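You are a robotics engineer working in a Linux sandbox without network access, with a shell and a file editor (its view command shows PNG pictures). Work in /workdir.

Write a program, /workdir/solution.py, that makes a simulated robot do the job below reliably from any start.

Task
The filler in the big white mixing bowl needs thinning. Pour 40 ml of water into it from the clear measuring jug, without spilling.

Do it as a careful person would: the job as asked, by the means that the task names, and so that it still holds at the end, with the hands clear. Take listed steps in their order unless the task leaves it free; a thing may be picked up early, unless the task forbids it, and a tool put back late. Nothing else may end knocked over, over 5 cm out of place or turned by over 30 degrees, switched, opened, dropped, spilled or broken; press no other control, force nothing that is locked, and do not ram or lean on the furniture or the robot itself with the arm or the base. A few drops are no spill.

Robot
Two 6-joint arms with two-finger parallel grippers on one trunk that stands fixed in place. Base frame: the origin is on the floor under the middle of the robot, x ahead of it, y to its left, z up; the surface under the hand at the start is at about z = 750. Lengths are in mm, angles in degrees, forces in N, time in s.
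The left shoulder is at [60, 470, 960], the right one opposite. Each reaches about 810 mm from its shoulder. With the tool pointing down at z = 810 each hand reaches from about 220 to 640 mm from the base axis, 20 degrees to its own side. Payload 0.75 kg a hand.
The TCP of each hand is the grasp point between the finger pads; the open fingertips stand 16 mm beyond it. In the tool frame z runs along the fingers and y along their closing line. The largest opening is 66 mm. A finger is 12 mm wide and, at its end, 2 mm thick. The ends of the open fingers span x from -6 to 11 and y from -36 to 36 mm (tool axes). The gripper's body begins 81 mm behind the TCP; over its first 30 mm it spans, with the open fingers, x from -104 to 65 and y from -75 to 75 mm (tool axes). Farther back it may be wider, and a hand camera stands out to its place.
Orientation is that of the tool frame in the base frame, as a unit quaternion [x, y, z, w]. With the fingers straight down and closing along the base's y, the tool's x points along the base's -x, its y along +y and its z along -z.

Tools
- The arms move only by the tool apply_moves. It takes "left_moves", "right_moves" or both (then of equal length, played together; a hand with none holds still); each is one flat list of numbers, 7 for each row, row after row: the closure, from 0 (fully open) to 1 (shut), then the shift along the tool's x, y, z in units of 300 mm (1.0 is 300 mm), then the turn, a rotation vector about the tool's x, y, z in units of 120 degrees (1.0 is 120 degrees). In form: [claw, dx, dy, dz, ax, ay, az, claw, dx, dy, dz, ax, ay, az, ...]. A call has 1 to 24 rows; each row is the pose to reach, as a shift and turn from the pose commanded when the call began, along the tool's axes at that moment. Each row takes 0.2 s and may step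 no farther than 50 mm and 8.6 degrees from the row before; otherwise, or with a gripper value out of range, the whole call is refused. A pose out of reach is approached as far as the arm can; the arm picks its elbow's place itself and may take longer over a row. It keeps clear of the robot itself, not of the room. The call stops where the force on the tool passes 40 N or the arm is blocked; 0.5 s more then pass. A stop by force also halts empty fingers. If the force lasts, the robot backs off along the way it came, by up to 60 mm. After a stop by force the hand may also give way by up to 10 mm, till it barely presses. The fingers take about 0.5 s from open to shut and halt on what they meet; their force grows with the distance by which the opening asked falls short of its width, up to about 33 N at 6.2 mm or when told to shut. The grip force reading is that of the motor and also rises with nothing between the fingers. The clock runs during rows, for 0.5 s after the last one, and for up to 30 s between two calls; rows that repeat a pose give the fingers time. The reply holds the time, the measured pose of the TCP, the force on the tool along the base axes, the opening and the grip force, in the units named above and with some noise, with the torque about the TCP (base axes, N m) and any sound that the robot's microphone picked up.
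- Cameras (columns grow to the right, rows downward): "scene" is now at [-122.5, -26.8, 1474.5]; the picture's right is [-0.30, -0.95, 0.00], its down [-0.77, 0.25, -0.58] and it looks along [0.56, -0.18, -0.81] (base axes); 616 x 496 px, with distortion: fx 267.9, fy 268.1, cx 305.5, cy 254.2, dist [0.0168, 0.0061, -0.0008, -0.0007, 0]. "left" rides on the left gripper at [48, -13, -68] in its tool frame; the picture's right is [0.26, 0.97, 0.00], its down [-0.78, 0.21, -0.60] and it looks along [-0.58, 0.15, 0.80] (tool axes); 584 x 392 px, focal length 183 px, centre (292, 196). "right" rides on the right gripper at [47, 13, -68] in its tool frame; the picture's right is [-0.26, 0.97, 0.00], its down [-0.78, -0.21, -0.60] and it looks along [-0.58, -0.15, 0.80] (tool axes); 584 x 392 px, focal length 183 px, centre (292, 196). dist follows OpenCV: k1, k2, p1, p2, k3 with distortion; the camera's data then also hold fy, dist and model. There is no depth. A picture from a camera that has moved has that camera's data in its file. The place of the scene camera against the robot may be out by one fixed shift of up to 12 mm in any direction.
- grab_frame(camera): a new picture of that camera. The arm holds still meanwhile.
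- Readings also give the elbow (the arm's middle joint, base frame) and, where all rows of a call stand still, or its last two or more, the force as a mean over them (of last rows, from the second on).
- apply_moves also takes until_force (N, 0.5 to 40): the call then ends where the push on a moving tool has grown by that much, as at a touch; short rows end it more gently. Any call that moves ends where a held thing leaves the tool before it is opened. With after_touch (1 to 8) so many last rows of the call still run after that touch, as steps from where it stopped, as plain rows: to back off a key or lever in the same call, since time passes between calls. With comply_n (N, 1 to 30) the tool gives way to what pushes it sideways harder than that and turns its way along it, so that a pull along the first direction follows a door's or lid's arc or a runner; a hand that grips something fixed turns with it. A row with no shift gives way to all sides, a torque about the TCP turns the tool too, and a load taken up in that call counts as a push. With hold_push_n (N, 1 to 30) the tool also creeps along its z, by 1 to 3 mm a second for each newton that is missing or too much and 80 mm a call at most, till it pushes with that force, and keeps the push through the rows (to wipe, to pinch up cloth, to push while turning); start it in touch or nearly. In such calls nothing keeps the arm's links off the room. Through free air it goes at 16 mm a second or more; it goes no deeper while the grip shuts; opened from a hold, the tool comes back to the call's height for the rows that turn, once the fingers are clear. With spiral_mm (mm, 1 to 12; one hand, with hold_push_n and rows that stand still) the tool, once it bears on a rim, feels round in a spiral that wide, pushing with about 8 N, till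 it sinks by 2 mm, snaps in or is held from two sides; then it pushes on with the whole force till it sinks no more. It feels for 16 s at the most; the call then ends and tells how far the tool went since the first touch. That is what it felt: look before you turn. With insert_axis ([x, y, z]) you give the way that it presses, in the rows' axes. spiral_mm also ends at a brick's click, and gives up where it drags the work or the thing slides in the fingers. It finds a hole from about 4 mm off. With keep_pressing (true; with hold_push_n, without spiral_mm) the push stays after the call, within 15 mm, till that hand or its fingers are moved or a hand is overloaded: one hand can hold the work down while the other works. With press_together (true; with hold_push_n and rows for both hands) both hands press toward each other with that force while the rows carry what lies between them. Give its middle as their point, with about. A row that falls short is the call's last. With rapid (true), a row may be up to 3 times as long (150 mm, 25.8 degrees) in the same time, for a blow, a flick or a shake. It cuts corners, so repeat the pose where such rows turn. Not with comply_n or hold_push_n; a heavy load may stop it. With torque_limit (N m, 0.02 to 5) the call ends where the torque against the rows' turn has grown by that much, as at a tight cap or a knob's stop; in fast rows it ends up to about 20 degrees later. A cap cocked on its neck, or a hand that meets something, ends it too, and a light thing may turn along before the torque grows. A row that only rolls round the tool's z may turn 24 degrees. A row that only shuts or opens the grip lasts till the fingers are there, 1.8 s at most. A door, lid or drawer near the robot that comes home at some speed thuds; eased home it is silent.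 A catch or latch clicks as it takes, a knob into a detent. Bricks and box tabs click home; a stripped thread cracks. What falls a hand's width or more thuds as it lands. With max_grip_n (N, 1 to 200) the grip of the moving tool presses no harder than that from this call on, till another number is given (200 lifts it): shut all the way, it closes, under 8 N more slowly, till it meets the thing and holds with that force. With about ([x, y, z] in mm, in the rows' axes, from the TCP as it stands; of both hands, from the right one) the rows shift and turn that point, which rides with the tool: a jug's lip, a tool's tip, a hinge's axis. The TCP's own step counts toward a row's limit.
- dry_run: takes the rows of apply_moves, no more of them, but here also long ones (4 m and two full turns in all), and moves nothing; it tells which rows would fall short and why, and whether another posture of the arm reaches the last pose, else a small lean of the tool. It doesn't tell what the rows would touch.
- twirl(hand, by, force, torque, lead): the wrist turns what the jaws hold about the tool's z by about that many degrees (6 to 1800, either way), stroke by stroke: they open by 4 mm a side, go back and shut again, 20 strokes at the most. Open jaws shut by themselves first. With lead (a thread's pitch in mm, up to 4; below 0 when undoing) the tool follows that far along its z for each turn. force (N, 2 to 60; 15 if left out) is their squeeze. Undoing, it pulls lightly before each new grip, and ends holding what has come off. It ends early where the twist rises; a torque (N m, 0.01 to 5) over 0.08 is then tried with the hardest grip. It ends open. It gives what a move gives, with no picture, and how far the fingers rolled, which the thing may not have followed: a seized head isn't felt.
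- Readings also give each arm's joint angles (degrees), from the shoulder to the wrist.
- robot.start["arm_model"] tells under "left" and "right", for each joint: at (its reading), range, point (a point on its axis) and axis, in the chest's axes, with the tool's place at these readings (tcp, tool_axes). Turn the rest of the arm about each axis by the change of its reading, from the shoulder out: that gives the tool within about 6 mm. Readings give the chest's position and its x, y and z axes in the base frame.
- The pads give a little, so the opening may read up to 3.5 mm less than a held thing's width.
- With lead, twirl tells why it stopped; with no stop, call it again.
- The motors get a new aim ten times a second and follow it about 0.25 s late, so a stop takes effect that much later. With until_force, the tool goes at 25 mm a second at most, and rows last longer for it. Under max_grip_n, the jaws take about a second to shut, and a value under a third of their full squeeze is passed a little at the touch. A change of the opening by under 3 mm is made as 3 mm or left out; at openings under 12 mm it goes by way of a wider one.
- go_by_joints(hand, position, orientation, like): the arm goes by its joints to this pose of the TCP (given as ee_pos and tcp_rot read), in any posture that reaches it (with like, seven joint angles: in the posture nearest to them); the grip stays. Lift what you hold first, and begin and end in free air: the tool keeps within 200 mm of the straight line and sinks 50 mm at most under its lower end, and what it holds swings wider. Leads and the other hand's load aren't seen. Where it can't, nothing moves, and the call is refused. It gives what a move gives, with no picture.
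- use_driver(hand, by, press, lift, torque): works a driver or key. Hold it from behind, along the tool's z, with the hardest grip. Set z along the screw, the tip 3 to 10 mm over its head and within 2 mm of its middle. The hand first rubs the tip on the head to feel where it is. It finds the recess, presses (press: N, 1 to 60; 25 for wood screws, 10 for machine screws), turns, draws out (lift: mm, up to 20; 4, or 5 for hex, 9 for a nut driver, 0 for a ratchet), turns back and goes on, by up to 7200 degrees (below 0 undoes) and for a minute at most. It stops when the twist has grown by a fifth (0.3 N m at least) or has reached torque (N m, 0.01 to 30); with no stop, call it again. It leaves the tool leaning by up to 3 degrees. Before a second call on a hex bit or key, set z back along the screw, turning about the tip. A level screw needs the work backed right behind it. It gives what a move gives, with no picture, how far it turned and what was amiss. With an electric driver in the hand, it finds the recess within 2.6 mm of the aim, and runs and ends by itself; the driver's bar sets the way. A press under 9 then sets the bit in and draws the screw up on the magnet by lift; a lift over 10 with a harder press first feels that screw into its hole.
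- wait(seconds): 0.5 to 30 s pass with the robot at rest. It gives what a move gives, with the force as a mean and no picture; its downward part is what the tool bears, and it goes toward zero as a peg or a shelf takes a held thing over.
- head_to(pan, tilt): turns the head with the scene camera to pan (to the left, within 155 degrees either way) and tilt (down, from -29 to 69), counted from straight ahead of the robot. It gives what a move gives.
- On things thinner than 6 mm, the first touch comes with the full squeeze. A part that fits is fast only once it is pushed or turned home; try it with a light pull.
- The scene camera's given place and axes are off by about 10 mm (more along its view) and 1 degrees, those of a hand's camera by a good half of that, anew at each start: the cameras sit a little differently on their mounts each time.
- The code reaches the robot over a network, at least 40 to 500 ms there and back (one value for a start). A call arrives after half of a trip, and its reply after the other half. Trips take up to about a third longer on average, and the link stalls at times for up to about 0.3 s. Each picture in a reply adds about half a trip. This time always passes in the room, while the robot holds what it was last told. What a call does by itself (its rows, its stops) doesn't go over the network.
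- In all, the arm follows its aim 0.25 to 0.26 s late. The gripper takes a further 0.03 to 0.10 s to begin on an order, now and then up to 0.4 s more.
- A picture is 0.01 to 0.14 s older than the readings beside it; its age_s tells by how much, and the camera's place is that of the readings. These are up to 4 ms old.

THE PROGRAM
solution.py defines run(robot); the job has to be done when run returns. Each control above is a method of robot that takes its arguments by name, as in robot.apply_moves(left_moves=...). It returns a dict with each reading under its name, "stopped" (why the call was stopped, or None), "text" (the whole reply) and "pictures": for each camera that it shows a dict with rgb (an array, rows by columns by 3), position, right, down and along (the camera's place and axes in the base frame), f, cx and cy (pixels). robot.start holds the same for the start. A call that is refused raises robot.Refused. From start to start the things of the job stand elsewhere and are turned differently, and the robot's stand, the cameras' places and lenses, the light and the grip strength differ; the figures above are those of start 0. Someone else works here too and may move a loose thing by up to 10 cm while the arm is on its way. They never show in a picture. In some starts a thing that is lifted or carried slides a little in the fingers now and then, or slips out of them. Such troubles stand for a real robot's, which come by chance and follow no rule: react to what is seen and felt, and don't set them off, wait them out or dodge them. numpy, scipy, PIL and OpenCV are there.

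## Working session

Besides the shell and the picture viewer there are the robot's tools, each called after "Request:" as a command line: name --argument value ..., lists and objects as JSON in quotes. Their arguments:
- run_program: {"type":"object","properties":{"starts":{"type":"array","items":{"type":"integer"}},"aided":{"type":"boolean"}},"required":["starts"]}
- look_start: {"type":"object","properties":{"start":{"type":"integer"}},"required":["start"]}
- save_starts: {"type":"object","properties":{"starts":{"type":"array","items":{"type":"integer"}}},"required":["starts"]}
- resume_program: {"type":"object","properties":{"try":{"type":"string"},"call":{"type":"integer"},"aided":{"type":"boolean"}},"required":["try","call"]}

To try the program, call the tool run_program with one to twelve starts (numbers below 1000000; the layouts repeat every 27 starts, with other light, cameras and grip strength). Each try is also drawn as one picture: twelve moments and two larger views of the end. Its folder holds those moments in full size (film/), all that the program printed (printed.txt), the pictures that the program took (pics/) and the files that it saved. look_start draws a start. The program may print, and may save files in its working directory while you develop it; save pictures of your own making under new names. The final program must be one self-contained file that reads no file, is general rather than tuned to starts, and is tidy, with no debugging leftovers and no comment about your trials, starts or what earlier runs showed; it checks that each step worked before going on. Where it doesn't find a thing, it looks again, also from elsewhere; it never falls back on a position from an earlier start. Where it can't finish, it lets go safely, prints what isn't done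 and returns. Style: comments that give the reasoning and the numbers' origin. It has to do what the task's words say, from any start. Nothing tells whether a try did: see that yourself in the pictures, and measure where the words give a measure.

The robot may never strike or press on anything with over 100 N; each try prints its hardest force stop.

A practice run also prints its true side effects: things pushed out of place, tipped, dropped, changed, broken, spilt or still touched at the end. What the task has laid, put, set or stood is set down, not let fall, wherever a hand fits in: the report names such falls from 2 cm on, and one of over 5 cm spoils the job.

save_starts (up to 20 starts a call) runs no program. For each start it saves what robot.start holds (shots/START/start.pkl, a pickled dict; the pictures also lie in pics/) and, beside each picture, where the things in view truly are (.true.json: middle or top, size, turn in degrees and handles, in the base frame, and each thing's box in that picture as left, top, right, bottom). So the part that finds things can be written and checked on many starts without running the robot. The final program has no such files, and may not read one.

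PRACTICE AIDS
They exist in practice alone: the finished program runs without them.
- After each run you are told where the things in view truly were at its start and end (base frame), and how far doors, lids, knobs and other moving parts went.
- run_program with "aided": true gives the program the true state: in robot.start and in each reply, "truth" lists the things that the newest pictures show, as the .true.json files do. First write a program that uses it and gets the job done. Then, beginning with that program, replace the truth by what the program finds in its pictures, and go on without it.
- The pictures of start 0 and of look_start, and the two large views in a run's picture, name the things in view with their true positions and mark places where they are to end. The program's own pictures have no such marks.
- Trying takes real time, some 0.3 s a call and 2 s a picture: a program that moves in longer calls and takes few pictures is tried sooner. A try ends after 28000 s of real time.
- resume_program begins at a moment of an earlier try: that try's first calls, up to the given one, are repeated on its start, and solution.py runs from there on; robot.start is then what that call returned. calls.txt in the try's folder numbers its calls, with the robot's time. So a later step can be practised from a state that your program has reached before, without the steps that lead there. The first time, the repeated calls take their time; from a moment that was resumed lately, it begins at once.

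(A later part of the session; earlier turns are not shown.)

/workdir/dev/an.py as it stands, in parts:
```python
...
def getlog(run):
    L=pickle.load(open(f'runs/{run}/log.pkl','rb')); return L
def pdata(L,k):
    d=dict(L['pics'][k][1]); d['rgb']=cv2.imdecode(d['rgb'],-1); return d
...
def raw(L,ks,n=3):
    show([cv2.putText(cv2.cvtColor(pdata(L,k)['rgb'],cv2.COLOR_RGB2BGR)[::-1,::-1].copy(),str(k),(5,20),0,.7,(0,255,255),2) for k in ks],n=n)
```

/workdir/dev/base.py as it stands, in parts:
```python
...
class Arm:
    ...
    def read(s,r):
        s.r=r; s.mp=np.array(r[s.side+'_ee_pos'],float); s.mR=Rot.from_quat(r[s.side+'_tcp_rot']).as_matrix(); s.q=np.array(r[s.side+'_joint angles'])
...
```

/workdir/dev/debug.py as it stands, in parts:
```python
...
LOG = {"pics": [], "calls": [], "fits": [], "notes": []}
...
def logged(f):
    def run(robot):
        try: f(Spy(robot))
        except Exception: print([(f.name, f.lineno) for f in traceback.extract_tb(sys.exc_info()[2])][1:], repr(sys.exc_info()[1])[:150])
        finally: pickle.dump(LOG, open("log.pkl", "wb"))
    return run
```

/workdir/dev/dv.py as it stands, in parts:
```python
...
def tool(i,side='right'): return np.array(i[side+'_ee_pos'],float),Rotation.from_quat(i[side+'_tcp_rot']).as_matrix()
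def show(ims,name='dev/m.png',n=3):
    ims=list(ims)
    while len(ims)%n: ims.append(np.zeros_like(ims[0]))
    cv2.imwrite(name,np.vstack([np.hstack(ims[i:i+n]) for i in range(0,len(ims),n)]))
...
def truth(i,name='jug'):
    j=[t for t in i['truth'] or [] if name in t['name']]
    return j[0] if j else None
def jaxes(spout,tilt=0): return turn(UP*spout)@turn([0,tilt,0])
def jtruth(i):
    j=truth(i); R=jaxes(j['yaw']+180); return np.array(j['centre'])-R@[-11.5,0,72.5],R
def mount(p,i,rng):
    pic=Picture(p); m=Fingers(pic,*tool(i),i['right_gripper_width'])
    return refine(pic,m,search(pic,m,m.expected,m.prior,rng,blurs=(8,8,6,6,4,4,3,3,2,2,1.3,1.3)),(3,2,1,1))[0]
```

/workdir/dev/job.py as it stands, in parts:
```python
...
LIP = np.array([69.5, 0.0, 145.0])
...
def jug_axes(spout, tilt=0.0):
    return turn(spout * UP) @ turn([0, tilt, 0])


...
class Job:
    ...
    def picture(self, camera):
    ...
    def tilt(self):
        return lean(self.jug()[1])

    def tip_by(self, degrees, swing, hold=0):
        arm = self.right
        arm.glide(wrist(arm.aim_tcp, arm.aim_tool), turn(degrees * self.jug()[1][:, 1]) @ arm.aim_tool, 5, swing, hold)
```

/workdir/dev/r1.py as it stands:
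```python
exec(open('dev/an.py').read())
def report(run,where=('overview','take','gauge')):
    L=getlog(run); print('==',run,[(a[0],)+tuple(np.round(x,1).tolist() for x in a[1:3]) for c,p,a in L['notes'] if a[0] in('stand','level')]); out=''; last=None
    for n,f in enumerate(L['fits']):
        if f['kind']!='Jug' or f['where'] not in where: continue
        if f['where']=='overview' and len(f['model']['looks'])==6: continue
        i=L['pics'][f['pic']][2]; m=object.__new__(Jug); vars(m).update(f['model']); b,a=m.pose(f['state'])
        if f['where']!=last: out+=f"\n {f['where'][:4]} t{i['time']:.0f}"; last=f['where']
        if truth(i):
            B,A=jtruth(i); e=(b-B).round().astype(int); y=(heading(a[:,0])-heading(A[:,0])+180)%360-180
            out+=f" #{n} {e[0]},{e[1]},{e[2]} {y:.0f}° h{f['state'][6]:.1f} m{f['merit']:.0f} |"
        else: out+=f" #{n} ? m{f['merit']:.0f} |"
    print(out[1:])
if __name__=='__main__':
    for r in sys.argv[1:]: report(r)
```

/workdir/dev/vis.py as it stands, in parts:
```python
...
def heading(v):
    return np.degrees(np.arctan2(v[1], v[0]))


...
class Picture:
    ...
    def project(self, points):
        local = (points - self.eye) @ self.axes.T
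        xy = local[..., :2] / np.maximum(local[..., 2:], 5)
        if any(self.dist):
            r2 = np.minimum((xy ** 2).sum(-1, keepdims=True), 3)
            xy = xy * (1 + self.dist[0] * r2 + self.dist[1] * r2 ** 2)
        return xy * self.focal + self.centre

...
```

```bash
cd /workdir; python3 dev/r1.py 019_start{127,125,116,121,134}
```

```text
== 019_start127 [('stand', [337.2, -172.6, 750.0], 35), ('level', 220.1, 32.7)]
 over t11 #3 -20,15,5 -2° h32.7 m60 |
 take t19 #4 -24,-14,-18 -3° h30.0 m61 | #5 -17,-14,-16 -5° h32.2 m52 | #6 -17,-13,-16 -5° h33.2 m48 |
 over t65 #8 6,24,16 -165° h36.1 m42 |
 gaug t71 #9 6,24,0 -165° h32.7 m0 | #10 6,24,0 -165° h32.7 m0 | #11 6,24,0 -165° h32.7 m0 | #12 6,24,0 -165° h32.7 m0 | #13 6,24,0 -165° h32.7 m0 | #14 6,24,0 -165° h32.7 m0 | #15 6,24,0 -165° h32.7 m0 |
 take t109 #16 6,25,0 -165° h32.7 m0 | #17 6,25,0 -165° h32.7 m0 | #18 6,25,0 -165° h32.7 m0 | #19 6,25,0 -165° h32.7 m0 |
== 019_start125 [('stand', [332.2, -19.8, 750.0], 35), ('level', 226.0, 33.5)]
 over t12 #3 -10,-20,-5 -0° h33.5 m64 |
 take t19 #4 0,-23,0 -2° h30.4 m54 | #5 3,-20,-3 -4° h33.0 m49 | #6 3,-20,-4 -4° h33.7 m44 |
 over t67 #8 -8,-4,9 -160° h29.7 m47 |
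 gaug t74 #9 -8,-4,0 -160° h33.5 m0 | #10 -9,-2,-1 -160° h33.5 m2 | #11 -9,-2,2 -160° h33.5 m1 | #12 -16,-10,-9 -161° h33.5 m1 | #13 -23,-11,-13 -163° h33.5 m1 | #14 -28,-7,-15 -163° h33.5 m1 | #15 -4,4,-2 -166° h33.5 m0 |
 take t107 #16 -1,-5,3 -170° h34.8 m15 | #17 7,-1,6 -172° h33.7 m12 | #18 7,-1,6 -172° h33.7 m9 | #19 5,0,4 -171° h33.8 m9 |
== 019_start116 [('stand', [348.5, -13.8, 750.0], 35), ('level', 272.3, 39.3)]
 over t12 #3 -28,6,-5 -4° h39.2 m63 |
 take t19 #4 -21,-17,-29 -5° h38.0 m56 | #5 -13,-17,-23 -6° h40.4 m40 | #6 -13,-15,-22 -7° h39.5 m40 | #7 -13,-14,-19 -7° h37.1 m52 |
 over t68 #9 -6,32,13 -171° h43.4 m38 |
 gaug t74 #10 -9,17,-6 -172° h39.2 m0 | #11 -6,28,-2 -169° h39.3 m0 | #12 -8,28,-4 -170° h39.4 m-0 | #13 -12,23,-8 -173° h39.3 m0 | #14 -21,19,-13 -174° h39.3 m1 | #15 -17,24,-5 -172° h39.5 m1 | #16 -13,26,-2 -175° h39.3 m1 |
 take t110 #17 -17,32,-10 -171° h40.6 m13 |
== 019_start121 [('stand', [373.7, -98.1, 750.0], 35), ('level', 232.6, 34.3)]
 over t12 #3 11,10,10 -3° h34.3 m62 |
 take t19 #4 -26,29,10 5° h32.3 m47 | #5 -26,26,6 4° h34.2 m33 | #6 -29,24,5 5° h32.7 m31 |
 over t62 #8 13,-5,-7 -172° h18.1 m47 |
 gaug t68 #9 13,-5,0 -172° h34.3 m0 | #10 13,-5,0 -172° h34.3 m0 | #11 13,-5,0 -172° h34.3 m0 | #12 13,-5,0 -172° h34.3 m0 | #13 13,-5,0 -172° h34.3 m0 | #14 13,-5,0 -172° h34.3 m0 | #15 13,-5,0 -172° h34.3 m0 |
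 take t101 #16 18,12,3 -179° h35.2 m26 | #17 18,12,3 -179° h34.3 m0 | #18 18,12,3 -179° h34.3 m0 | #19 18,12,3 -179° h34.3 m0 |
== 019_start134 [('stand', [320.7, -81.6, 750.0], 35), ('level', 219.8, 32.7)]
 over t12 #3 -2,8,6 1° h34.6 m68 |
 take t19 #4 -6,7,3 -1° h33.5 m42 | #5 -6,6,2 -1° h33.7 m31 |
 over t74 #7 1,-3,4 1° h32.3 m51 |
 gaug t80 #8 12,-7,6 -4° h32.6 m59 | #9 6,-7,3 -5° h32.6 m62 | #10 4,-8,5 -5° h32.8 m61 | #11 12,-6,8 -4° h32.3 m62 | #12 15,-3,8 -3° h32.8 m56 | #13 15,-2,6 -4° h32.7 m57 | #14 10,-5,4 -4° h32.7 m58 |
 take t119 #15 -6,9,3 3° h31.3 m48 | #16 -5,7,2 3° h32.3 m31 |
 over t231 #19 -421,17,9 94° h34.5 m14 |
```

```bash
cd /workdir; for r in runs/019*; do echo -n "$r $(stat -c %y $r/log.pkl 2>/dev/null | cut -c12-19) | "; done; echo; cat > /tmp/a.py <<'E'
exec(open('dev/an.py').read())
L=getlog('019_start134')
print([(c,a) for c,p,a in L['notes'] if a[0] in('touch','bowl')]); print([a[1:] for c,p,a in L['notes'] if a[0]=='dip']); print([(c,a[1:3]) for c,p,a in L['notes'] if a[0]=='grip'])
for k,(c,d,i) in enumerate(L['pics']):
    j=truth(i); b=truth(i,'bowl')
    if k>13 and j: P,R=tool(i); print(k,c[0],i['call'],round(i['time']),P,j['centre'],(R.T@(np.array(j['centre'])-P)).round(),j.get('tilt'),j['yaw'],j['foot_top_z'],i['right_gripper_width'],b and b['centre'])
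E
python3 /tmp/a.py
```

```text
runs/019_start110 05:20:23 | runs/019_start112 05:18:39 | runs/019_start115  | runs/019_start116 05:10:35 | runs/019_start119 05:32:38 | runs/019_start121 05:13:27 | runs/019_start122 05:09:20 | runs/019_start123 05:08:12 | runs/019_start125 05:10:10 | runs/019_start127 05:11:37 | runs/019_start129  | runs/019_start134 06:34:22 | 
[(24, ('touch', np.float64(19.40000000000009))), (26, ('touch', np.float64(18.200000000000045))), (28, ('touch', np.float64(17.800000000000068))), (77, ('bowl', array([ 0.7,  0.1, -0.5]), 75.3418090810597)), (116, ('touch', np.float64(-17.100000000000023)))]
[(4, np.float64(62.98187048458913), np.float64(3.6499595729654772), [(172.5, np.float64(21.498779657316184)), (176.2, np.float64(22.316099589097636)), (178.5, np.float64(18.728243999013))], 17, 27, 31, [np.float64(4.078943549523611), np.float64(3.693281960913666), np.float64(4.400886196179016), np.float64(3.831349819659696), np.float64(3.8957225296952664), np.float64(4.279317367965003), np.float64(3.652737024290701), np.float64(2.9208006001925995), np.float64(3.5012203426838155), np.float64(4.271756000987001), np.float64(2.1892440648913265), np.float64(2.9916342393168875), np.float64(2.6859959680472087)], 6.5)]
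[(17, (-1, 9.5)), (60, (-1, 6.5))]
14 l 47 104 [ 359.8 -175.1 1001.9] [329.0, -103.0, 822.0] [-19.   7. 195.] 0 -104.0 [750.0, 895.0] 30.4 [625.0, -94.0, 791.0]
15 r 51 119 [ 217.3 -163.6  911.7] [329.0, -103.0, 822.0] [ 34.  83. 127.] 0 -104.0 [750.0, 895.0] 30.4 [625.0, -94.0, 791.0]
16 r 54 125 [ 272.4 -167.2  875.3] [329.0, -103.0, 822.0] [26. 75. 62.] 0 -104.0 [750.0, 895.0] 30.4 [625.0, -94.0, 791.0]
17 r 67 152 [ 334.6 -306.5 1050.8] [405.0, -299.0, 1003.0] [30. 80.  9.] 20 177.0 [899.0, 1107.0] 6.5 [625.0, -94.0, 791.0]
18 r 69 153 [ 337.5 -303.2 1045.7] [408.0, -296.0, 997.0] [30. 80.  8.] 20 177.0 [892.0, 1102.0] 6.5 [625.0, -94.0, 791.0]
19 r 71 157 [ 342.3 -296.2 1038.4] [412.0, -288.0, 988.0] [30. 81.  9.] 22 178.0 [882.0, 1094.0] 6.5 [625.0, -94.0, 791.0]
20 r 73 159 [ 353.5 -285.2 1025.5] [421.0, -276.0, 973.0] [30. 80.  9.] 23 178.0 [866.0, 1081.0] 6.5 [625.0, -94.0, 791.0]
21 r 75 160 [ 353.6 -285.1 1025.5] [421.0, -276.0, 973.0] [30. 80.  9.] 23 178.0 [866.0, 1081.0] 6.5 [625.0, -94.0, 791.0]
22 s 76 160 [ 353.6 -285.1 1025.5] [421.0, -276.0, 973.0] [30. 80.  9.] 23 178.0 [866.0, 1081.0] 6.5 [625.0, -94.0, 791.0]
23 r 79 163 [ 351.2 -287.3 1022.4] [418.0, -279.0, 969.0] [30. 80.  9.] 24 178.0 [861.0, 1077.0] 6.5 [625.0, -94.0, 791.0]
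24 r 82 166 [ 347.8 -290.2 1018.6] [414.0, -283.0, 964.0] [30. 80.  9.] 24 178.0 [856.0, 1072.0] 6.5 [625.0, -94.0, 791.0]
25 r 85 168 [ 343.1 -295.2 1013.7] [408.0, -290.0, 958.0] [29. 80.  9.] 24 177.0 [850.0, 1066.0] 6.5 [625.0, -94.0, 791.0]
26 r 88 172 [ 339.3 -299.9 1014.2] [404.0, -295.0, 958.0] [29. 80.  8.] 25 176.0 [849.0, 1066.0] 6.5 [625.0, -94.0, 791.0]
27 r 93 178 [ 357.3 -295.   988.6] [426.0, -279.0, 940.0] [30. 80.  9.] 23 -177.0 [832.0, 1048.0] 6.5 [625.0, -94.0, 791.0]
28 r 102 192 [ 329.5 -325.7 1020.6] [390.0, -323.0, 960.0] [31. 79.  9.] 26 176.0 [854.0, 1067.0] 6.5 [625.0, -94.0, 791.0]
29 r 104 194 [ 329.8 -338.6 1037.2] [392.0, -335.0, 979.0] [31. 79.  8.] 25 177.0 [873.0, 1084.0] 6.5 [625.0, -94.0, 791.0]
30 r 106 195 [ 330.2 -342.8 1042. ] [394.0, -339.0, 984.0] [31. 80.  8.] 24 177.0 [880.0, 1089.0] 6.5 [625.0, -94.0, 791.0]
31 r 115 211 [ 278.4 -390.9  832.6] [316.0, -320.0, 825.0] [ 8. 80. 10.] 14 -124.0 [729.0, 922.0] 10.3 [625.0, -94.0, 791.0]
32 r 121 231 [ 256.1  -85.1 1020. ] [589.0, -4.0, 821.0] [ 217. -319.   90.] 84 -32.0 [710.0, 932.0] 30.4 [757.0, -41.0, 791.0]
```

View /workdir/runs/019_start134/film.png

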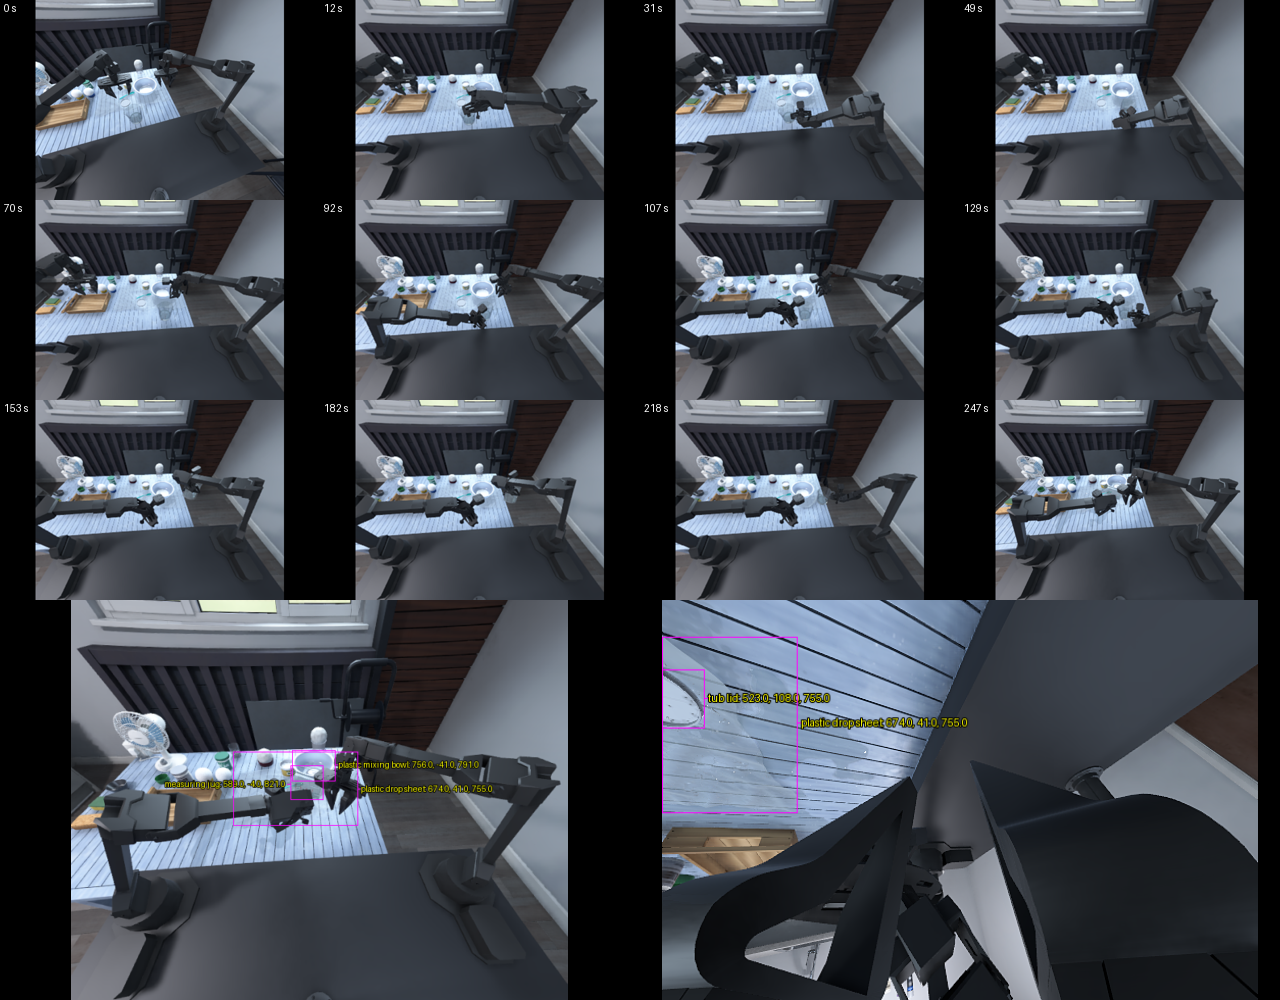

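```bash
cd /workdir; cat > /tmp/a.py <<'E'
exec(open('dev/an.py').read())
for s in (123,122,119,110,112,127,125,116,121,134):
    L=getlog(f'019_start{s}'); st=[a for c,p,a in L['notes'] if a[0]=='stand'][0]
    for c,p,a in L['notes']:
        if a[0]=='grip': g=a; first=True
        if a[0]=='touch':
            i=L['pics'][p-1][2]; P,R=tool(i); A=R@g[4].T; b=P-A@g[3]; j=truth(i)
            if first: print(f'\n{s} s{g[1]} w{g[2]} read {b[:2].round()} {heading(A[:,0]):.0f} q',np.array(i['right_joint angles'])[[3,4,5,6]].round(),end=' '); first=False
            print(f"[dz{a[1]:.0f} t{j.get('tilt')} y{j['yaw']+180:.0f} z{j['centre'][2]:.0f}]",end='')
            nxt=[truth(x[2]) for x in L['pics'][p:p+1] if x[2]['right_gripper_width']>25]
            if nxt and nxt[0]: B,A=jtruth(L['pics'][p][2]); print(' ->',(B-st[1])[:2].round(),round(heading(A[:,0])),end='')
print()
L=getlog('019_start119')
for c,p,a in L['notes']:
    if a[0]=='dip':
        print('dip',a[1],round(a[2],1),round(a[3],1),np.array(a[4]).round(1).tolist(),np.array(a[8]).round(1))
        for k in (a[6]-1,a[6]):
            i=L['pics'][k][2]; j=truth(i); print(k,j['centre'],j['tilt'],j['yaw'],j.get('size'),truth(i,'bowl')['centre'],tool(i)[0])
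E
python3 /tmp/a.py
```

```text
123 s1 w9.5 read [ 417. -142.] 35 q [ 111.   61.   76. -143.] [dz19 t0 y42 z823][dz19 t0 y41 z823][dz19 t0 y42 z823] -> [-23.  25.] 42
122 s-1 w8.5 read [335. -81.] 34 q [ 90. -42.  97. 152.] [dz7 t0 y33 z823] -> [  8. -23.] 33
119 s1 w8.6 read [393. -13.] 35 q [ 102.   75.   68. -140.] [dz5 t14 y31 z831] -> [ 8. -8.] 16
119 s1 w8.3 read [393. -15.] 35 q [ 102.   74.   68. -139.] [dz-0 t2 y31 z824] -> [3. 1.] 28
119 s1 w8.6 read [394. -11.] 35 q [ 102.   74.   67. -140.] [dz-0 t5 y29 z826] -> [ 6. -2.] 18
119 s1 w8.6 read [393. -12.] 35 q [ 102.   74.   67. -140.] [dz-1 t12 y32 z829] -> [10. -8.] 23
110 s-1 w8.1 read [343. -87.] 35 q [ 92. -42.  94. 152.] [dz-3 t2 y37 z824] -> [3. 9.] 40
110 s1 w9.6 read [345. -90.] 35 q [ 122.   74.   69. -149.] [dz14 t3 y35 z824][dz13 t3 y35 z824][dz13 t3 y35 z824] -> [-16.  28.] 35
112 s1 w8.6 read [ 339. -178.] 35 q [ 132.   65.   72. -160.] [dz-6 t3 y32 z824] -> [ 3. 11.] 32
112 s1 w8.3 read [ 335. -178.] 36 q [ 132.   64.   70. -156.] [dz0 t0 y34 z822] -> [-6.  9.] 34
127 s1 w9.1 read [ 344. -163.] 36 q [ 129.   66.   68. -155.] [dz12 t0 y42 z823][dz12 t0 y42 z823][dz12 t0 y42 z823] -> [-26.  24.] 42
125 s1 w9.0 read [341. -12.] 35 q [ 114.   80.   61. -146.] [dz11 t2 y38 z824][dz10 t3 y37 z824][dz10 t3 y37 z824] -> [-18.  16.] 37
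116 s1 w9.0 read [357.  -2.] 36 q [ 104.   74.   62. -133.] [dz21 t0 y42 z823][dz21 t0 y42 z823][dz21 t0 y42 z822] -> [-24.  25.] 42
121 s-1 w8.5 read [382. -88.] 35 q [ 91. -46.  93. 149.] [dz10 t7 y31 z828] -> [  1. -23.] 43
134 s-1 w9.5 read [329. -75.] 34 q [ 88. -41.  99. 149.] [dz19 t14 y29 z831][dz18 t14 y29 z831][dz18 t14 y30 z831] -> [ 11. -10.] 76
134 s-1 w6.5 read [ 302. -293.] 65 q [161. -87.  58. 177.] [dz-17 t14 y56 z825] -> [259.  84.] 148
dip 5.5 62.8 5.5 [[186.9, 55.2], [190.6, 62.4], [193.1, 51.9]] [6.1 5.4 5.4 5.6 5.4 5.5 5.8 5.1 5.4 5.  4.8]
25 [570.0, -52.0, 990.0] 61 139.0 [173.0, 120.0, 145.0] [675.0, -94.0, 790.0] [ 559.7  -33.3 1072.7]
26 [575.0, -57.0, 984.0] 57 139.0 [173.0, 120.0, 145.0] [675.0, -94.0, 791.0] [ 560.5  -34.9 1065.8]
dip 3 64.4 5.3 [[324.3, 56.6], [327.3, 62.2], [329.8, 51.4]] [5.5 5.8 5.9 4.8 5.  5.3 5.4 4.6 5.1 4.6 5.3]
49 [566.0, -49.0, 994.0] 62 138.0 [173.0, 120.0, 145.0] [675.0, -94.0, 791.0] [ 555.8  -32.8 1076.6]
50 [575.0, -56.0, 988.0] 56 138.0 [173.0, 120.0, 145.0] [675.0, -94.0, 790.0] [ 558.7  -35.1 1068.7]
dip 2 64.8 5.6 [[455.4, 56.8], [458.3, 61.5], [460.8, 50.5]] [6.3 5.8 5.9 6.  5.2 5.4 5.2 4.5 5.4 5.2 5. ]
73 [560.0, -50.0, 996.0] 62 141.0 [173.0, 120.0, 145.0] [675.0, -94.0, 790.0] [ 551.4  -34.2 1080. ]
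74 [571.0, -62.0, 990.0] 55 143.0 [173.0, 120.0, 145.0] [675.0, -94.0, 790.0] [ 555.1  -37.  1071.3]
```

```bash
cd /workdir; ls runs/019_start119/film; cat > /tmp/a.py <<'E'
exec(open('dev/an.py').read())
L=getlog('019_start119')
ks=[k for k,(c,d,i) in enumerate(L['pics']) if c=='scene']; print(ks); ims=[]
for k in ks:
    p=Picture(pdata(L,k)); c=p.project(np.array([640,-94,800.])).astype(int)
    ims.append(cv2.resize(cv2.cvtColor(p.rgb,cv2.COLOR_RGB2BGR)[c[1]-70:c[1]+70,c[0]-80:c[0]+80],None,fx=3.65,fy=2.8*1.0*3.65/2.8,interpolation=cv2.INTER_CUBIC)[60:452,:584])
for k in (25,26,29,49,50,53,73,74): ims.append(cv2.putText(cv2.cvtColor(pdata(L,k)['rgb'],cv2.COLOR_RGB2BGR)[::-1,::-1].copy(),str(k),(5,20),0,.7,(0,255,255),2))
show(ims,n=3)
E
python3 /tmp/a.py
```

```text
00_0s.png
01_18s.png
02_50s.png
03_73s.png
04_104s.png
05_136s.png
06_179s.png
07_216s.png
08_273s.png
09_337s.png
10_441s.png
11_527s.png
[0, 23, 47, 71]
```

View /workdir/dev/m.png

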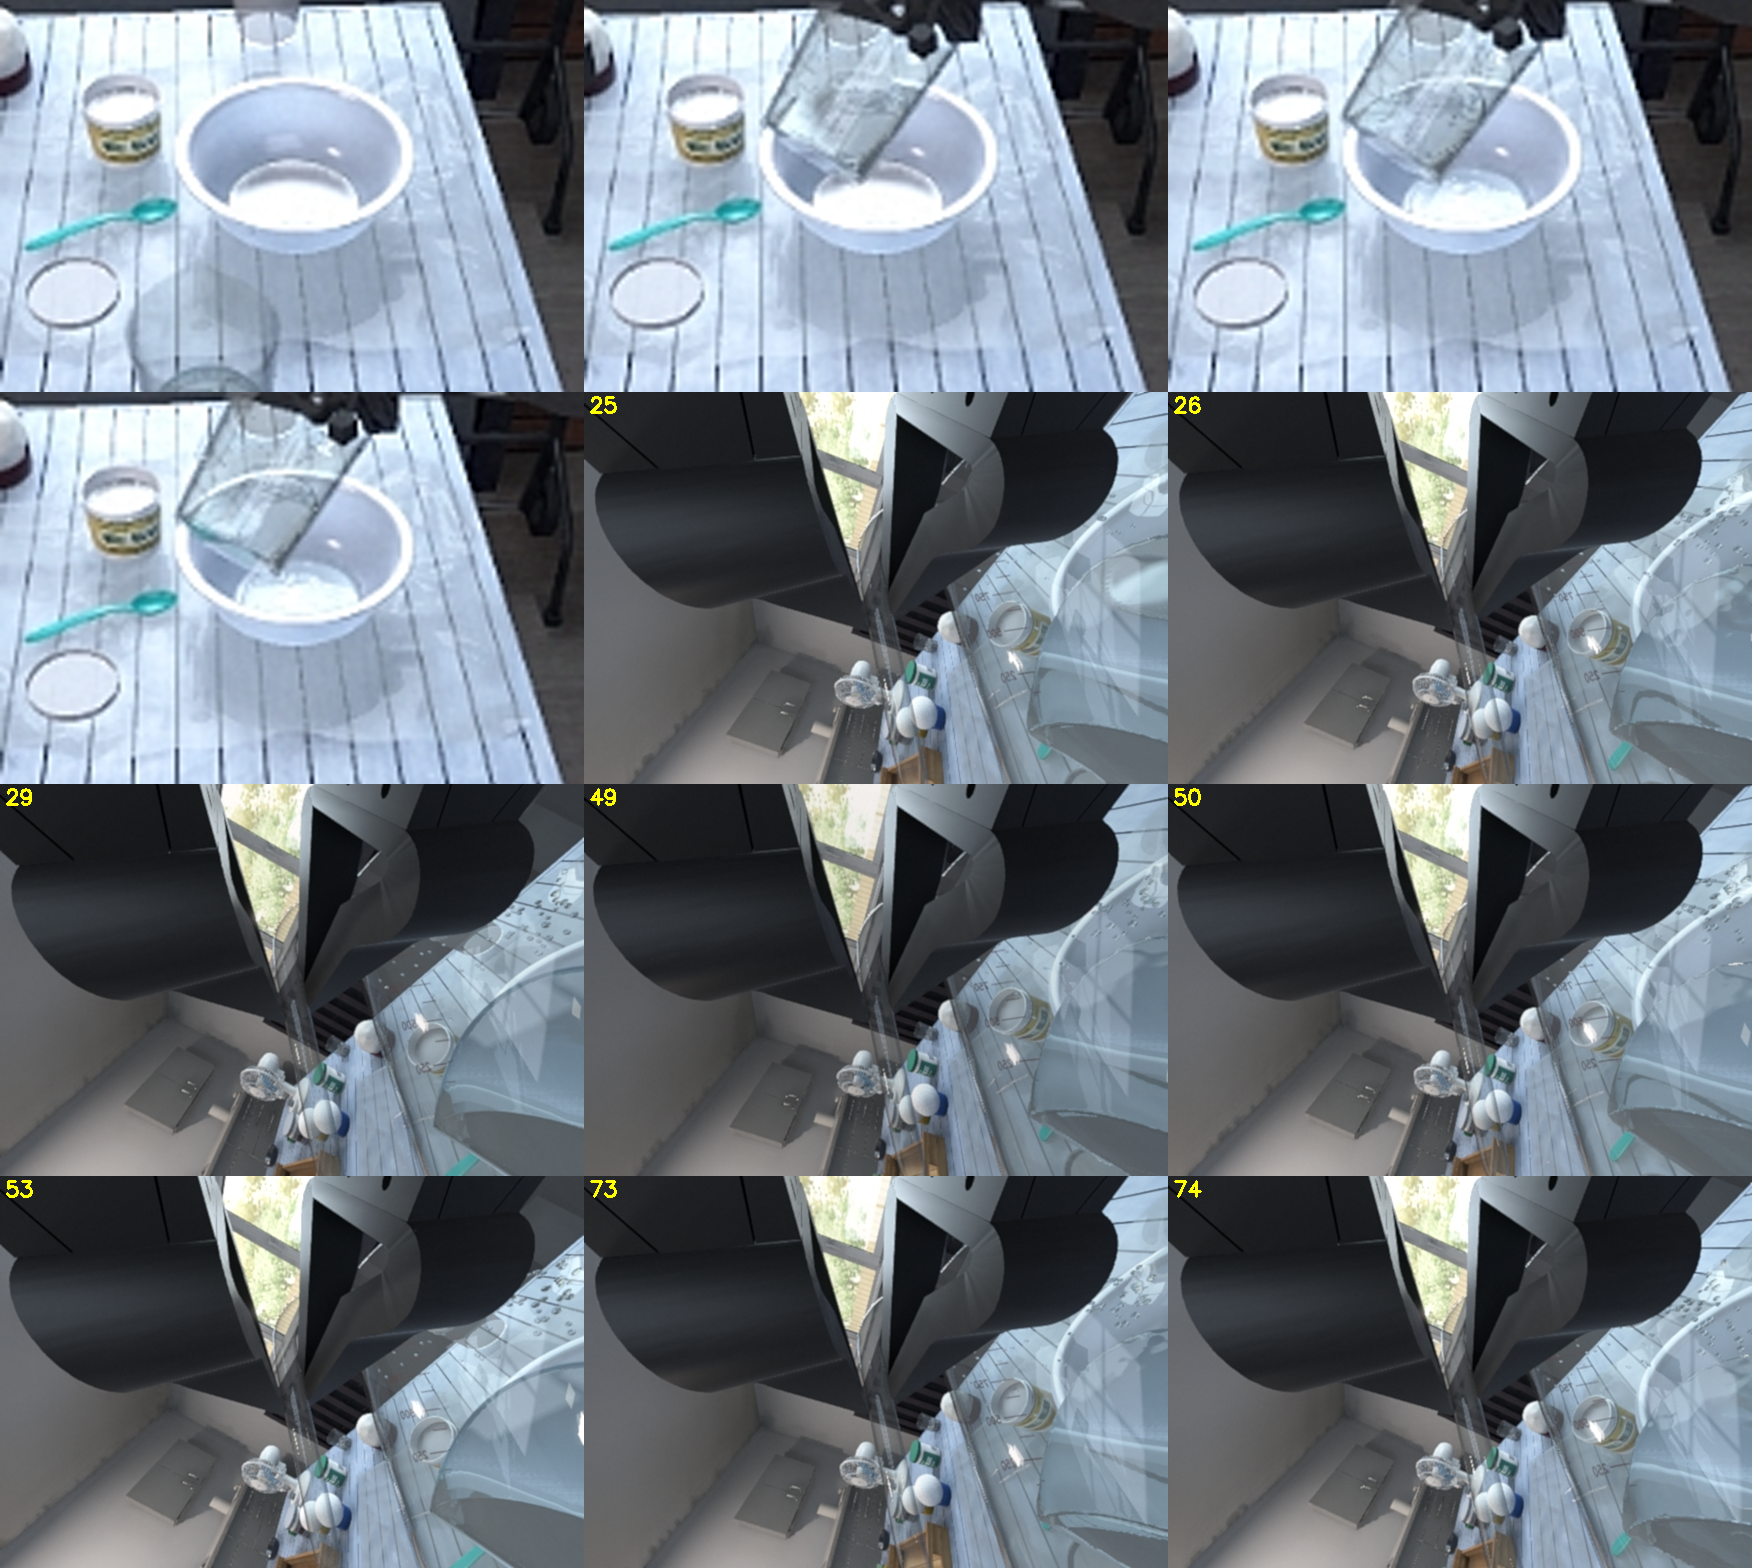

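```bash
cd /workdir; cat > /tmp/a.py <<'E'
exec(open('dev/an.py').read())
L=getlog('019_start119')
print([(k,c[0]) for k,(c,d,i) in enumerate(L['pics']) if c=='left'][::7]); 
raw(L,[6,7,31,32,55,56,79,80],n=2)
im=cv2.imread('dev/m.png'); f=cv2.imread('runs/019_start119/film.png'); print(f.shape)
f=cv2.resize(f[600:],(1168,365)); cv2.imwrite('dev/m.png',np.vstack([im[392:],f]))
E
python3 /tmp/a.py; cat runs/019_start119/calls.txt | sed -n '60,100p' | tr '\n' ';' | cut -c1-1500
```

```text
[(8, 'l'), (32, 'l'), (56, 'l'), (80, 'l')]
(1000, 1280, 3)
60 140.1 s apply_moves;61 140.6 s grab_frame;62 143.5 s apply_moves;63 146.6 s apply_moves;64 148.3 s apply_moves;65 150.7 s apply_moves;66 152.7 s apply_moves;67 157.0 s apply_moves;68 161.2 s apply_moves;69 165.9 s apply_moves;70 167.5 s apply_moves;71 168.0 s grab_frame;72 170.0 s apply_moves;73 171.7 s grab_frame;74 173.7 s apply_moves;75 174.2 s grab_frame;76 176.1 s apply_moves;77 176.6 s grab_frame;78 178.5 s apply_moves;79 179.0 s grab_frame;80 181.9 s grab_frame;81 184.3 s apply_moves;82 184.8 s grab_frame;83 186.9 s apply_moves;84 187.4 s grab_frame;85 190.6 s apply_moves;86 193.1 s apply_moves;87 196.9 s grab_frame;88 198.9 s apply_moves;89 199.4 s grab_frame;90 201.3 s apply_moves;91 201.8 s grab_frame;92 203.7 s apply_moves;93 205.8 s grab_frame;94 209.0 s apply_moves;95 214.0 s apply_moves;96 216.1 s apply_moves;97 219.0 s apply_moves;98 221.1 s apply_moves;99 224.4 s apply_moves;100 224.8 s grab_frame;
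```

View /workdir/dev/m.png

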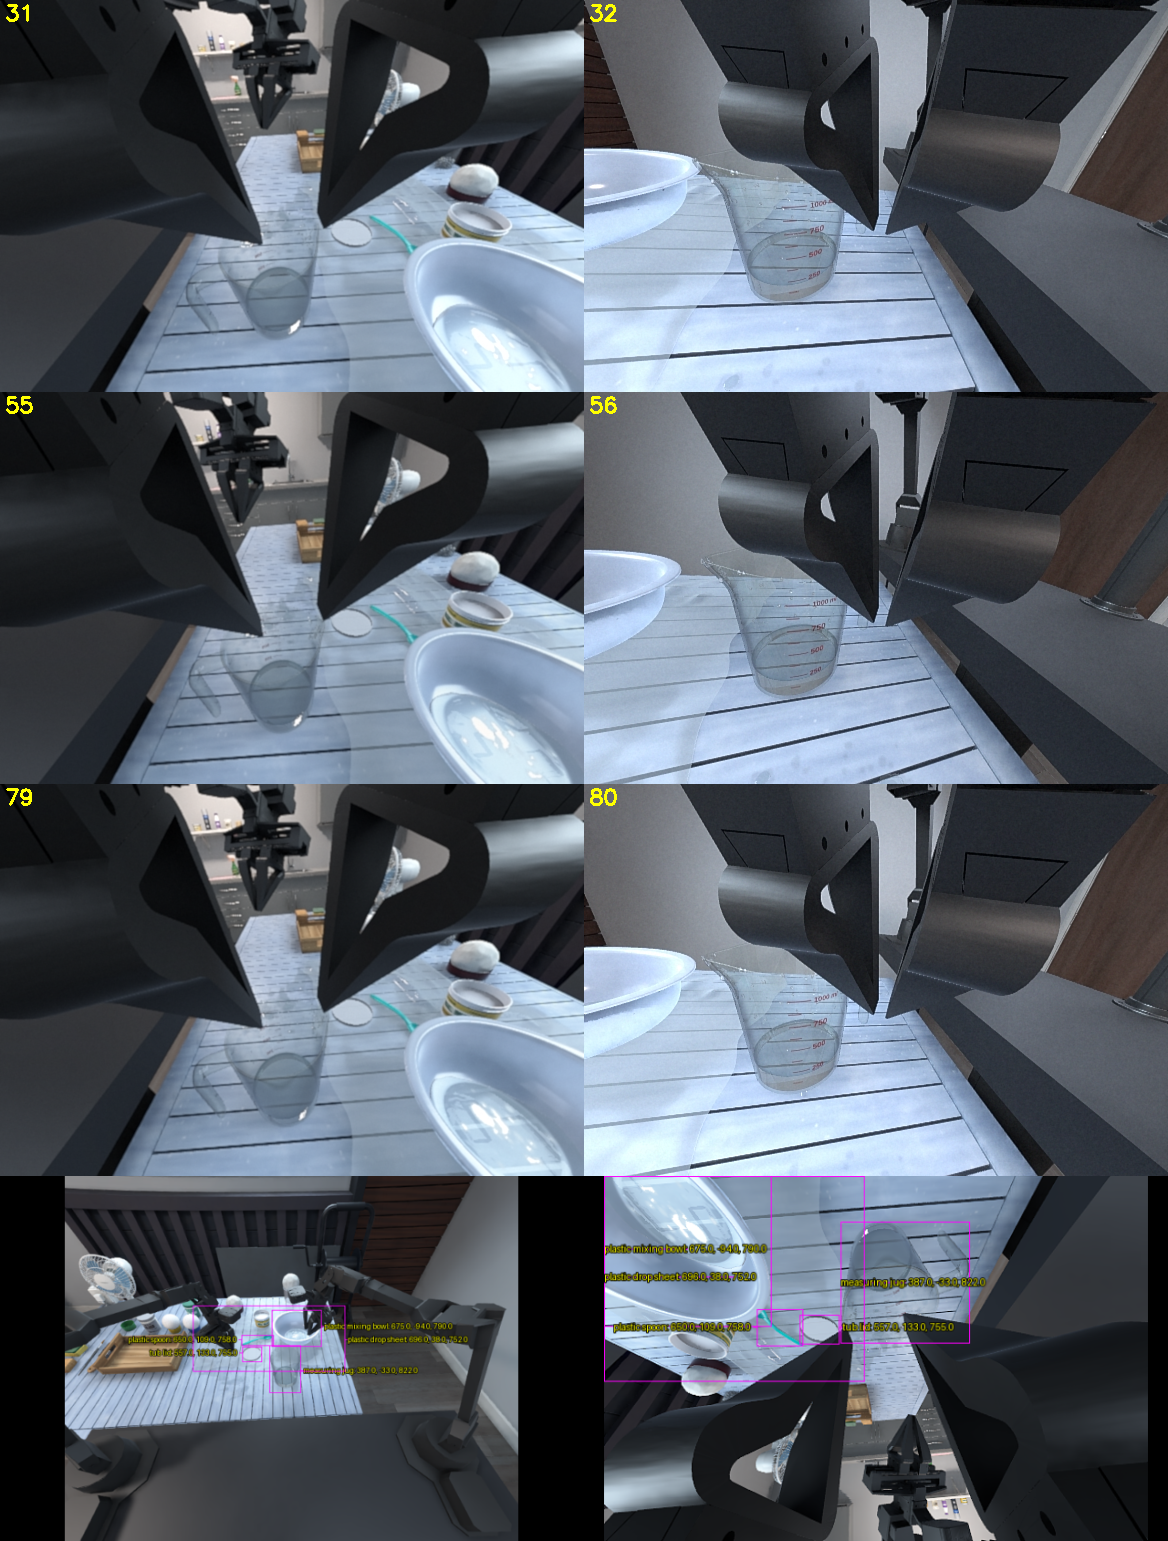

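```bash
cd /workdir; cat > /tmp/a.py <<'E'
exec(open('dev/an.py').read())
import os
for run in sorted(os.listdir('runs')):
    if run[:3] not in ('015','016','017','018','019') or not os.path.exists(f'runs/{run}/log.pkl'): continue
    L=getlog(run); bowl=[truth(i,'bowl') for c,d,i in L['pics'] if truth(i,'bowl')][0]['centre']; out=''; last=-9
    for k,(c,d,i) in enumerate(L['pics']):
        j=truth(i)
        if j and j.get('tilt',0)>54 and i['right_gripper_width']<20 and k>last+3:
            last=k; A=jaxes(j['yaw']+180,j['tilt']); b=np.array(j['centre'])-A@[-11.5,0,72.5]; H=jaxes(j['yaw']+180)
            lip=(b+A@LIP-np.r_[bowl[:2],831])@H; cor=(b+A@[49,0,0]-np.r_[bowl[:2],831])@H
            out+=f" | {k} t{j['tilt']} lip {lip.round().astype(int).tolist()} corner r{np.hypot(*cor[:2]):.0f} z{cor[2]:.0f}"
    if out: print(run,out)
E
python3 /tmp/a.py; ls runs/018_start4 runs/019_start119; grep -il spil runs/*/*.txt
```

```text
017_start1  | 11 t56 lip [38, 0, 85] corner r93 z21 | 22 t59 lip [23, 2, 77] corner r112 z20 | 29 t58 lip [28, 12, 79] corner r107 z19
017_start17  | 11 t58 lip [12, 18, 89] corner r123 z29 | 20 t59 lip [10, 20, 86] corner r126 z29 | 29 t61 lip [3, 24, 86] corner r136 z34 | 38 t64 lip [-7, 18, 79] corner r147 z34 | 47 t65 lip [-10, 22, 83] corner r152 z41
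017_start2  | 10 t59 lip [2, -4, 83] corner r133 z26 | 19 t63 lip [-11, -4, 88] corner r150 z40 | 28 t60 lip [-2, -2, 92] corner r138 z37 | 37 t61 lip [2, 1, 92] corner r135 z40 | 46 t60 lip [10, 2, 98] corner r126 z43
017_start5  | 10 t59 lip [-5, 8, 80] corner r140 z23 | 19 t58 lip [-2, 8, 89] corner r136 z29 | 28 t58 lip [-5, 5, 89] corner r139 z29 | 37 t60 lip [-8, 5, 86] corner r144 z31 | 46 t60 lip [-8, 8, 83] corner r144 z28
018_start13  | 11 t56 lip [-4, -17, 77] corner r137 z13 | 23 t58 lip [-17, -1, 76] corner r151 z16 | 36 t55 lip [-21, -10, 59] corner r152 z-7
018_start21  | 11 t56 lip [14, -28, 88] corner r120 z24
018_start35  | 25 t55 lip [-8, -6, 86] corner r139 z20
018_start4  | 10 t55 lip [38, 16, 82] corner r94 z16 | 23 t55 lip [43, -4, 100] corner r88 z34 | 35 t59 lip [33, -2, 96] corner r102 z39
019_start110  | 23 t55 lip [-15, 22, 119] corner r148 z53 | 27 t55 lip [-15, 16, 123] corner r146 z57
019_start112  | 18 t55 lip [44, 18, 183] corner r89 z117 | 22 t61 lip [28, 19, 114] corner r111 z62
019_start119  | 22 t56 lip [9, -36, 131] corner r128 z67 | 26 t57 lip [5, -38, 125] corner r133 z63 | 45 t55 lip [8, -39, 157] corner r128 z91 | 49 t62 lip [-9, -39, 126] corner r152 z76 | 69 t56 lip [3, -37, 156] corner r134 z92 | 73 t62 lip [-15, -38, 128] corner r157 z78
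runs/018_start4:
calls.txt
film
film.png
log.pkl
pics
printed.txt
solution.py

runs/019_start119:
calls.txt
film
film.png
log.pkl
pics
printed.txt
solution.py
```

```bash
cd /workdir; cat > /tmp/a.py <<'E'
exec(open('dev/an.py').read())
L=getlog('019_start119'); g=[a for c,p,a in L['notes'] if a[0]=='grip'][1]; mount=[f for f in L['fits'] if f['kind']=='Fingers'][0]['state']
open('dev/res119.py','w').write(f'''
def resumed(robot):
    job = Job(robot); job.right.claw = 1.0; job.side = 1
    job.hand_place, job.hand_axes = np.array({g[3].tolist()}), np.array({g[4].tolist()})
    job.home = np.array({g[5][0].tolist()}), np.array({g[5][1].tolist()}); job.mount = np.array({mount.tolist()})
    job.bowl = np.array({L['fits'][0]['state'].tolist()}); job.level = 33.1
    return job
def snap(job, cam="right"):
    job.picture(cam); T = LOG["pics"][-1][2]["truth"] or []; j = [t for t in T if "jug" in t["name"]]
    if j:
        j = j[0]; A = jug_axes(j["yaw"] + 180, j.get("tilt", 0)); lip = np.array(j["centre"]) + A @ (LIP - [-11.5, 0, 72.5])
        print(cam[0], round(job.right.time, 1), "read %.1f" % job.tilt(), j.get("tilt"), (lip - [675, -94, 831]).round(), end="; ")
''')
for s in (110,112):
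    print([(a[1],round(a[2],1),round(a[3],1),np.array(a[4]).round(1).tolist()) for c,p,a in getlog(f'019_start{s}')['notes'] if a[0]=='dip'])
E
python3 /tmp/a.py; cat > dev/y1.py <<'E'
def experiment(robot):
    job = resumed(robot); arm = job.right
    job.tip_by(7.2, 0.8); snap(job); snap(job, "scene")
    job.tip_by(3, 0.8); snap(job); snap(job, "scene")
    job.tip_by(3, 0.8); snap(job); snap(job, "scene")
    job.tip_by(-15, 1.5); snap(job); snap(job, "scene")
run = logged(experiment)
E
cat dev/vis.py dev/job.py dev/debug.py dev/res119.py dev/y1.py > solution.py; python3 -c "import solution"
```

```text
[(4.5, np.float64(63.0), np.float64(-0.1), [[172.5, 61.3], [175.9, 67.6], [178.6, 56.7]])]
[(4, np.float64(64.5), np.float64(8.8), [[157.3, 54.0], [160.4, 59.1], [162.9, 48.3]])]
```

Request:
resume_program --try "019_start119" --call 83 --aided true

```text
start 119: the program ran to its end; ended at 199 s after 12 calls; force stops 0; side effects: water jug tipped; spilled 6 ml or g; water jug is still touched; something was spilt; picture: runs/020_start119/film.png
truly, at the start (base frame, mm): measuring jug middle [369.0, 0.0, 822.0], turned -176.0 degrees; plastic mixing bowl middle [675.0, -94.0, 790.0], turned -90.0 degrees; tub lid middle [557.0, 133.0, 755.0], turned -90.0 degrees; plastic spoon middle [650.0, 109.0, 758.0], turned -72.0 degrees
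truly, at the end (base frame, mm): measuring jug middle [569.0, -52.0, 987.0], turned 139.0 degrees; plastic mixing bowl middle [675.0, -94.0, 791.0], turned -90.0 degrees; tub lid middle [557.0, 133.0, 755.0], turned -90.0 degrees; plastic spoon middle [650.0, 109.0, 758.0], turned -72.0 degrees; plastic drop sheet middle [696.0, 38.0, 752.0], its own corners [[471.0, 388.0, 764.0], [482.0, -309.0, 756.0], [907.0, -302.0, 751.0], [859.0, 383.0, 757.0]], 100% lying open; filler tub middle [782.0, 87.0, 786.0], turned -76.0 degrees
r 189.5 read 62.4 68 [-44. -11. 118.]; s 189.5 read 62.4 68 [-44. -11. 118.]; r 192.0 read 65.4 71 [-52.  -7. 116.]; s 192.0 read 65.4 71 [-52.  -7. 116.]; r 194.5 read 68.4 74 [-61.  -2. 115.]; s 194.5 read 68.4 74 [-60.  -1. 115.]; r 198.3 read 54.7 60 [-28. -26. 122.]; s 198.3 read 54.7 60 [-28. -26. 122.];
```

```bash
cd /workdir; cat > /tmp/a.py <<'E'
exec(open('dev/an.py').read())
L=getlog('020_start119'); ims=[]
for k in (1,3,5,7):
    p=Picture(pdata(L,k)); c=p.project(np.array([640,-94,850.])).astype(int)
    ims.append(cv2.resize(cv2.cvtColor(p.rgb,cv2.COLOR_RGB2BGR)[c[1]-55:c[1]+55,c[0]-55:c[0]+55],(392,392),interpolation=cv2.INTER_CUBIC))
for k in (0,2,4,6): ims.append(cv2.cvtColor(pdata(L,k)['rgb'],cv2.COLOR_RGB2BGR)[::-1,::-1][:,-392:].copy())
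show(ims,n=4)
E
python3 /tmp/a.py
```

```text
(no output)
```

View /workdir/dev/m.png

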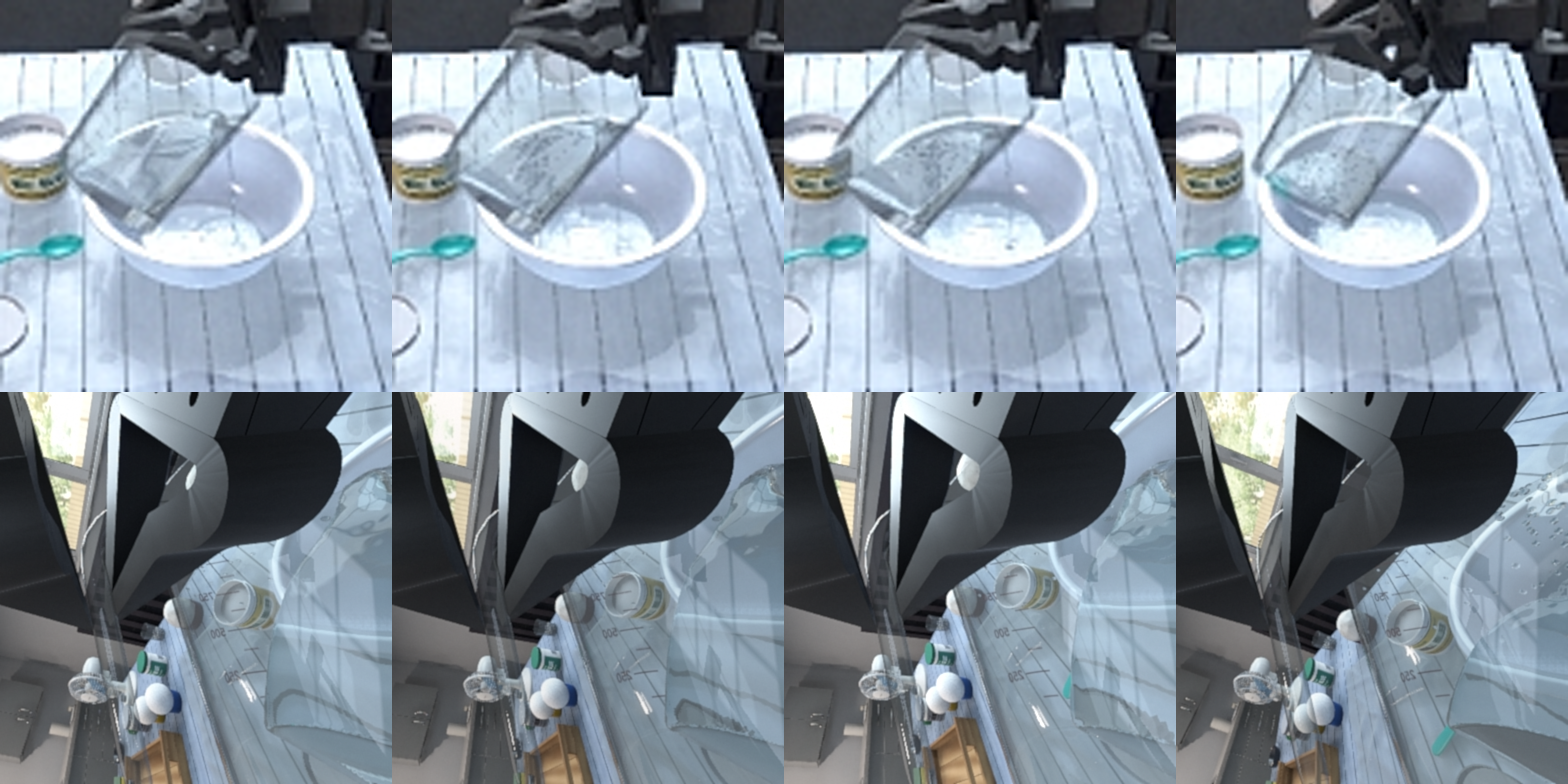

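```bash
cd /workdir; cat > dev/y1.py <<'E'
def experiment(robot):
    job = resumed(robot); snap(job)
run = logged(experiment)
E
cat dev/vis.py dev/job.py dev/debug.py dev/res119.py dev/y1.py > solution.py
```

```text
(no output)
```

Request:
resume_program --try "019_start119" --call 83 --aided true

```text
start 119: the program ran to its end; ended at 187 s after 1 calls; force stops 0; side effects: water jug tipped; spilled 6 ml or g; water jug is still touched; something was spilt; water jug does not stay where it was left; picture: runs/021_start119/film.png
truly, at the start (base frame, mm): measuring jug middle [369.0, 0.0, 822.0], turned -176.0 degrees; plastic mixing bowl middle [675.0, -94.0, 790.0], turned -90.0 degrees; tub lid middle [557.0, 133.0, 755.0], turned -90.0 degrees; plastic spoon middle [650.0, 109.0, 758.0], turned -72.0 degrees
truly, at the end (base frame, mm): measuring jug middle [570.0, -52.0, 990.0], turned 139.0 degrees; plastic mixing bowl middle [675.0, -94.0, 790.0], turned -90.0 degrees; tub lid middle [557.0, 133.0, 755.0], turned -90.0 degrees; plastic spoon middle [650.0, 109.0, 758.0], turned -72.0 degrees; plastic drop sheet middle [696.0, 38.0, 752.0], its own corners [[471.0, 388.0, 764.0], [482.0, -309.0, 756.0], [907.0, -302.0, 751.0], [859.0, 383.0, 757.0]], 100% lying open; filler tub middle [782.0, 87.0, 786.0], turned -76.0 degrees
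r 186.9 read 55.3 61 [-28. -25. 123.];
```

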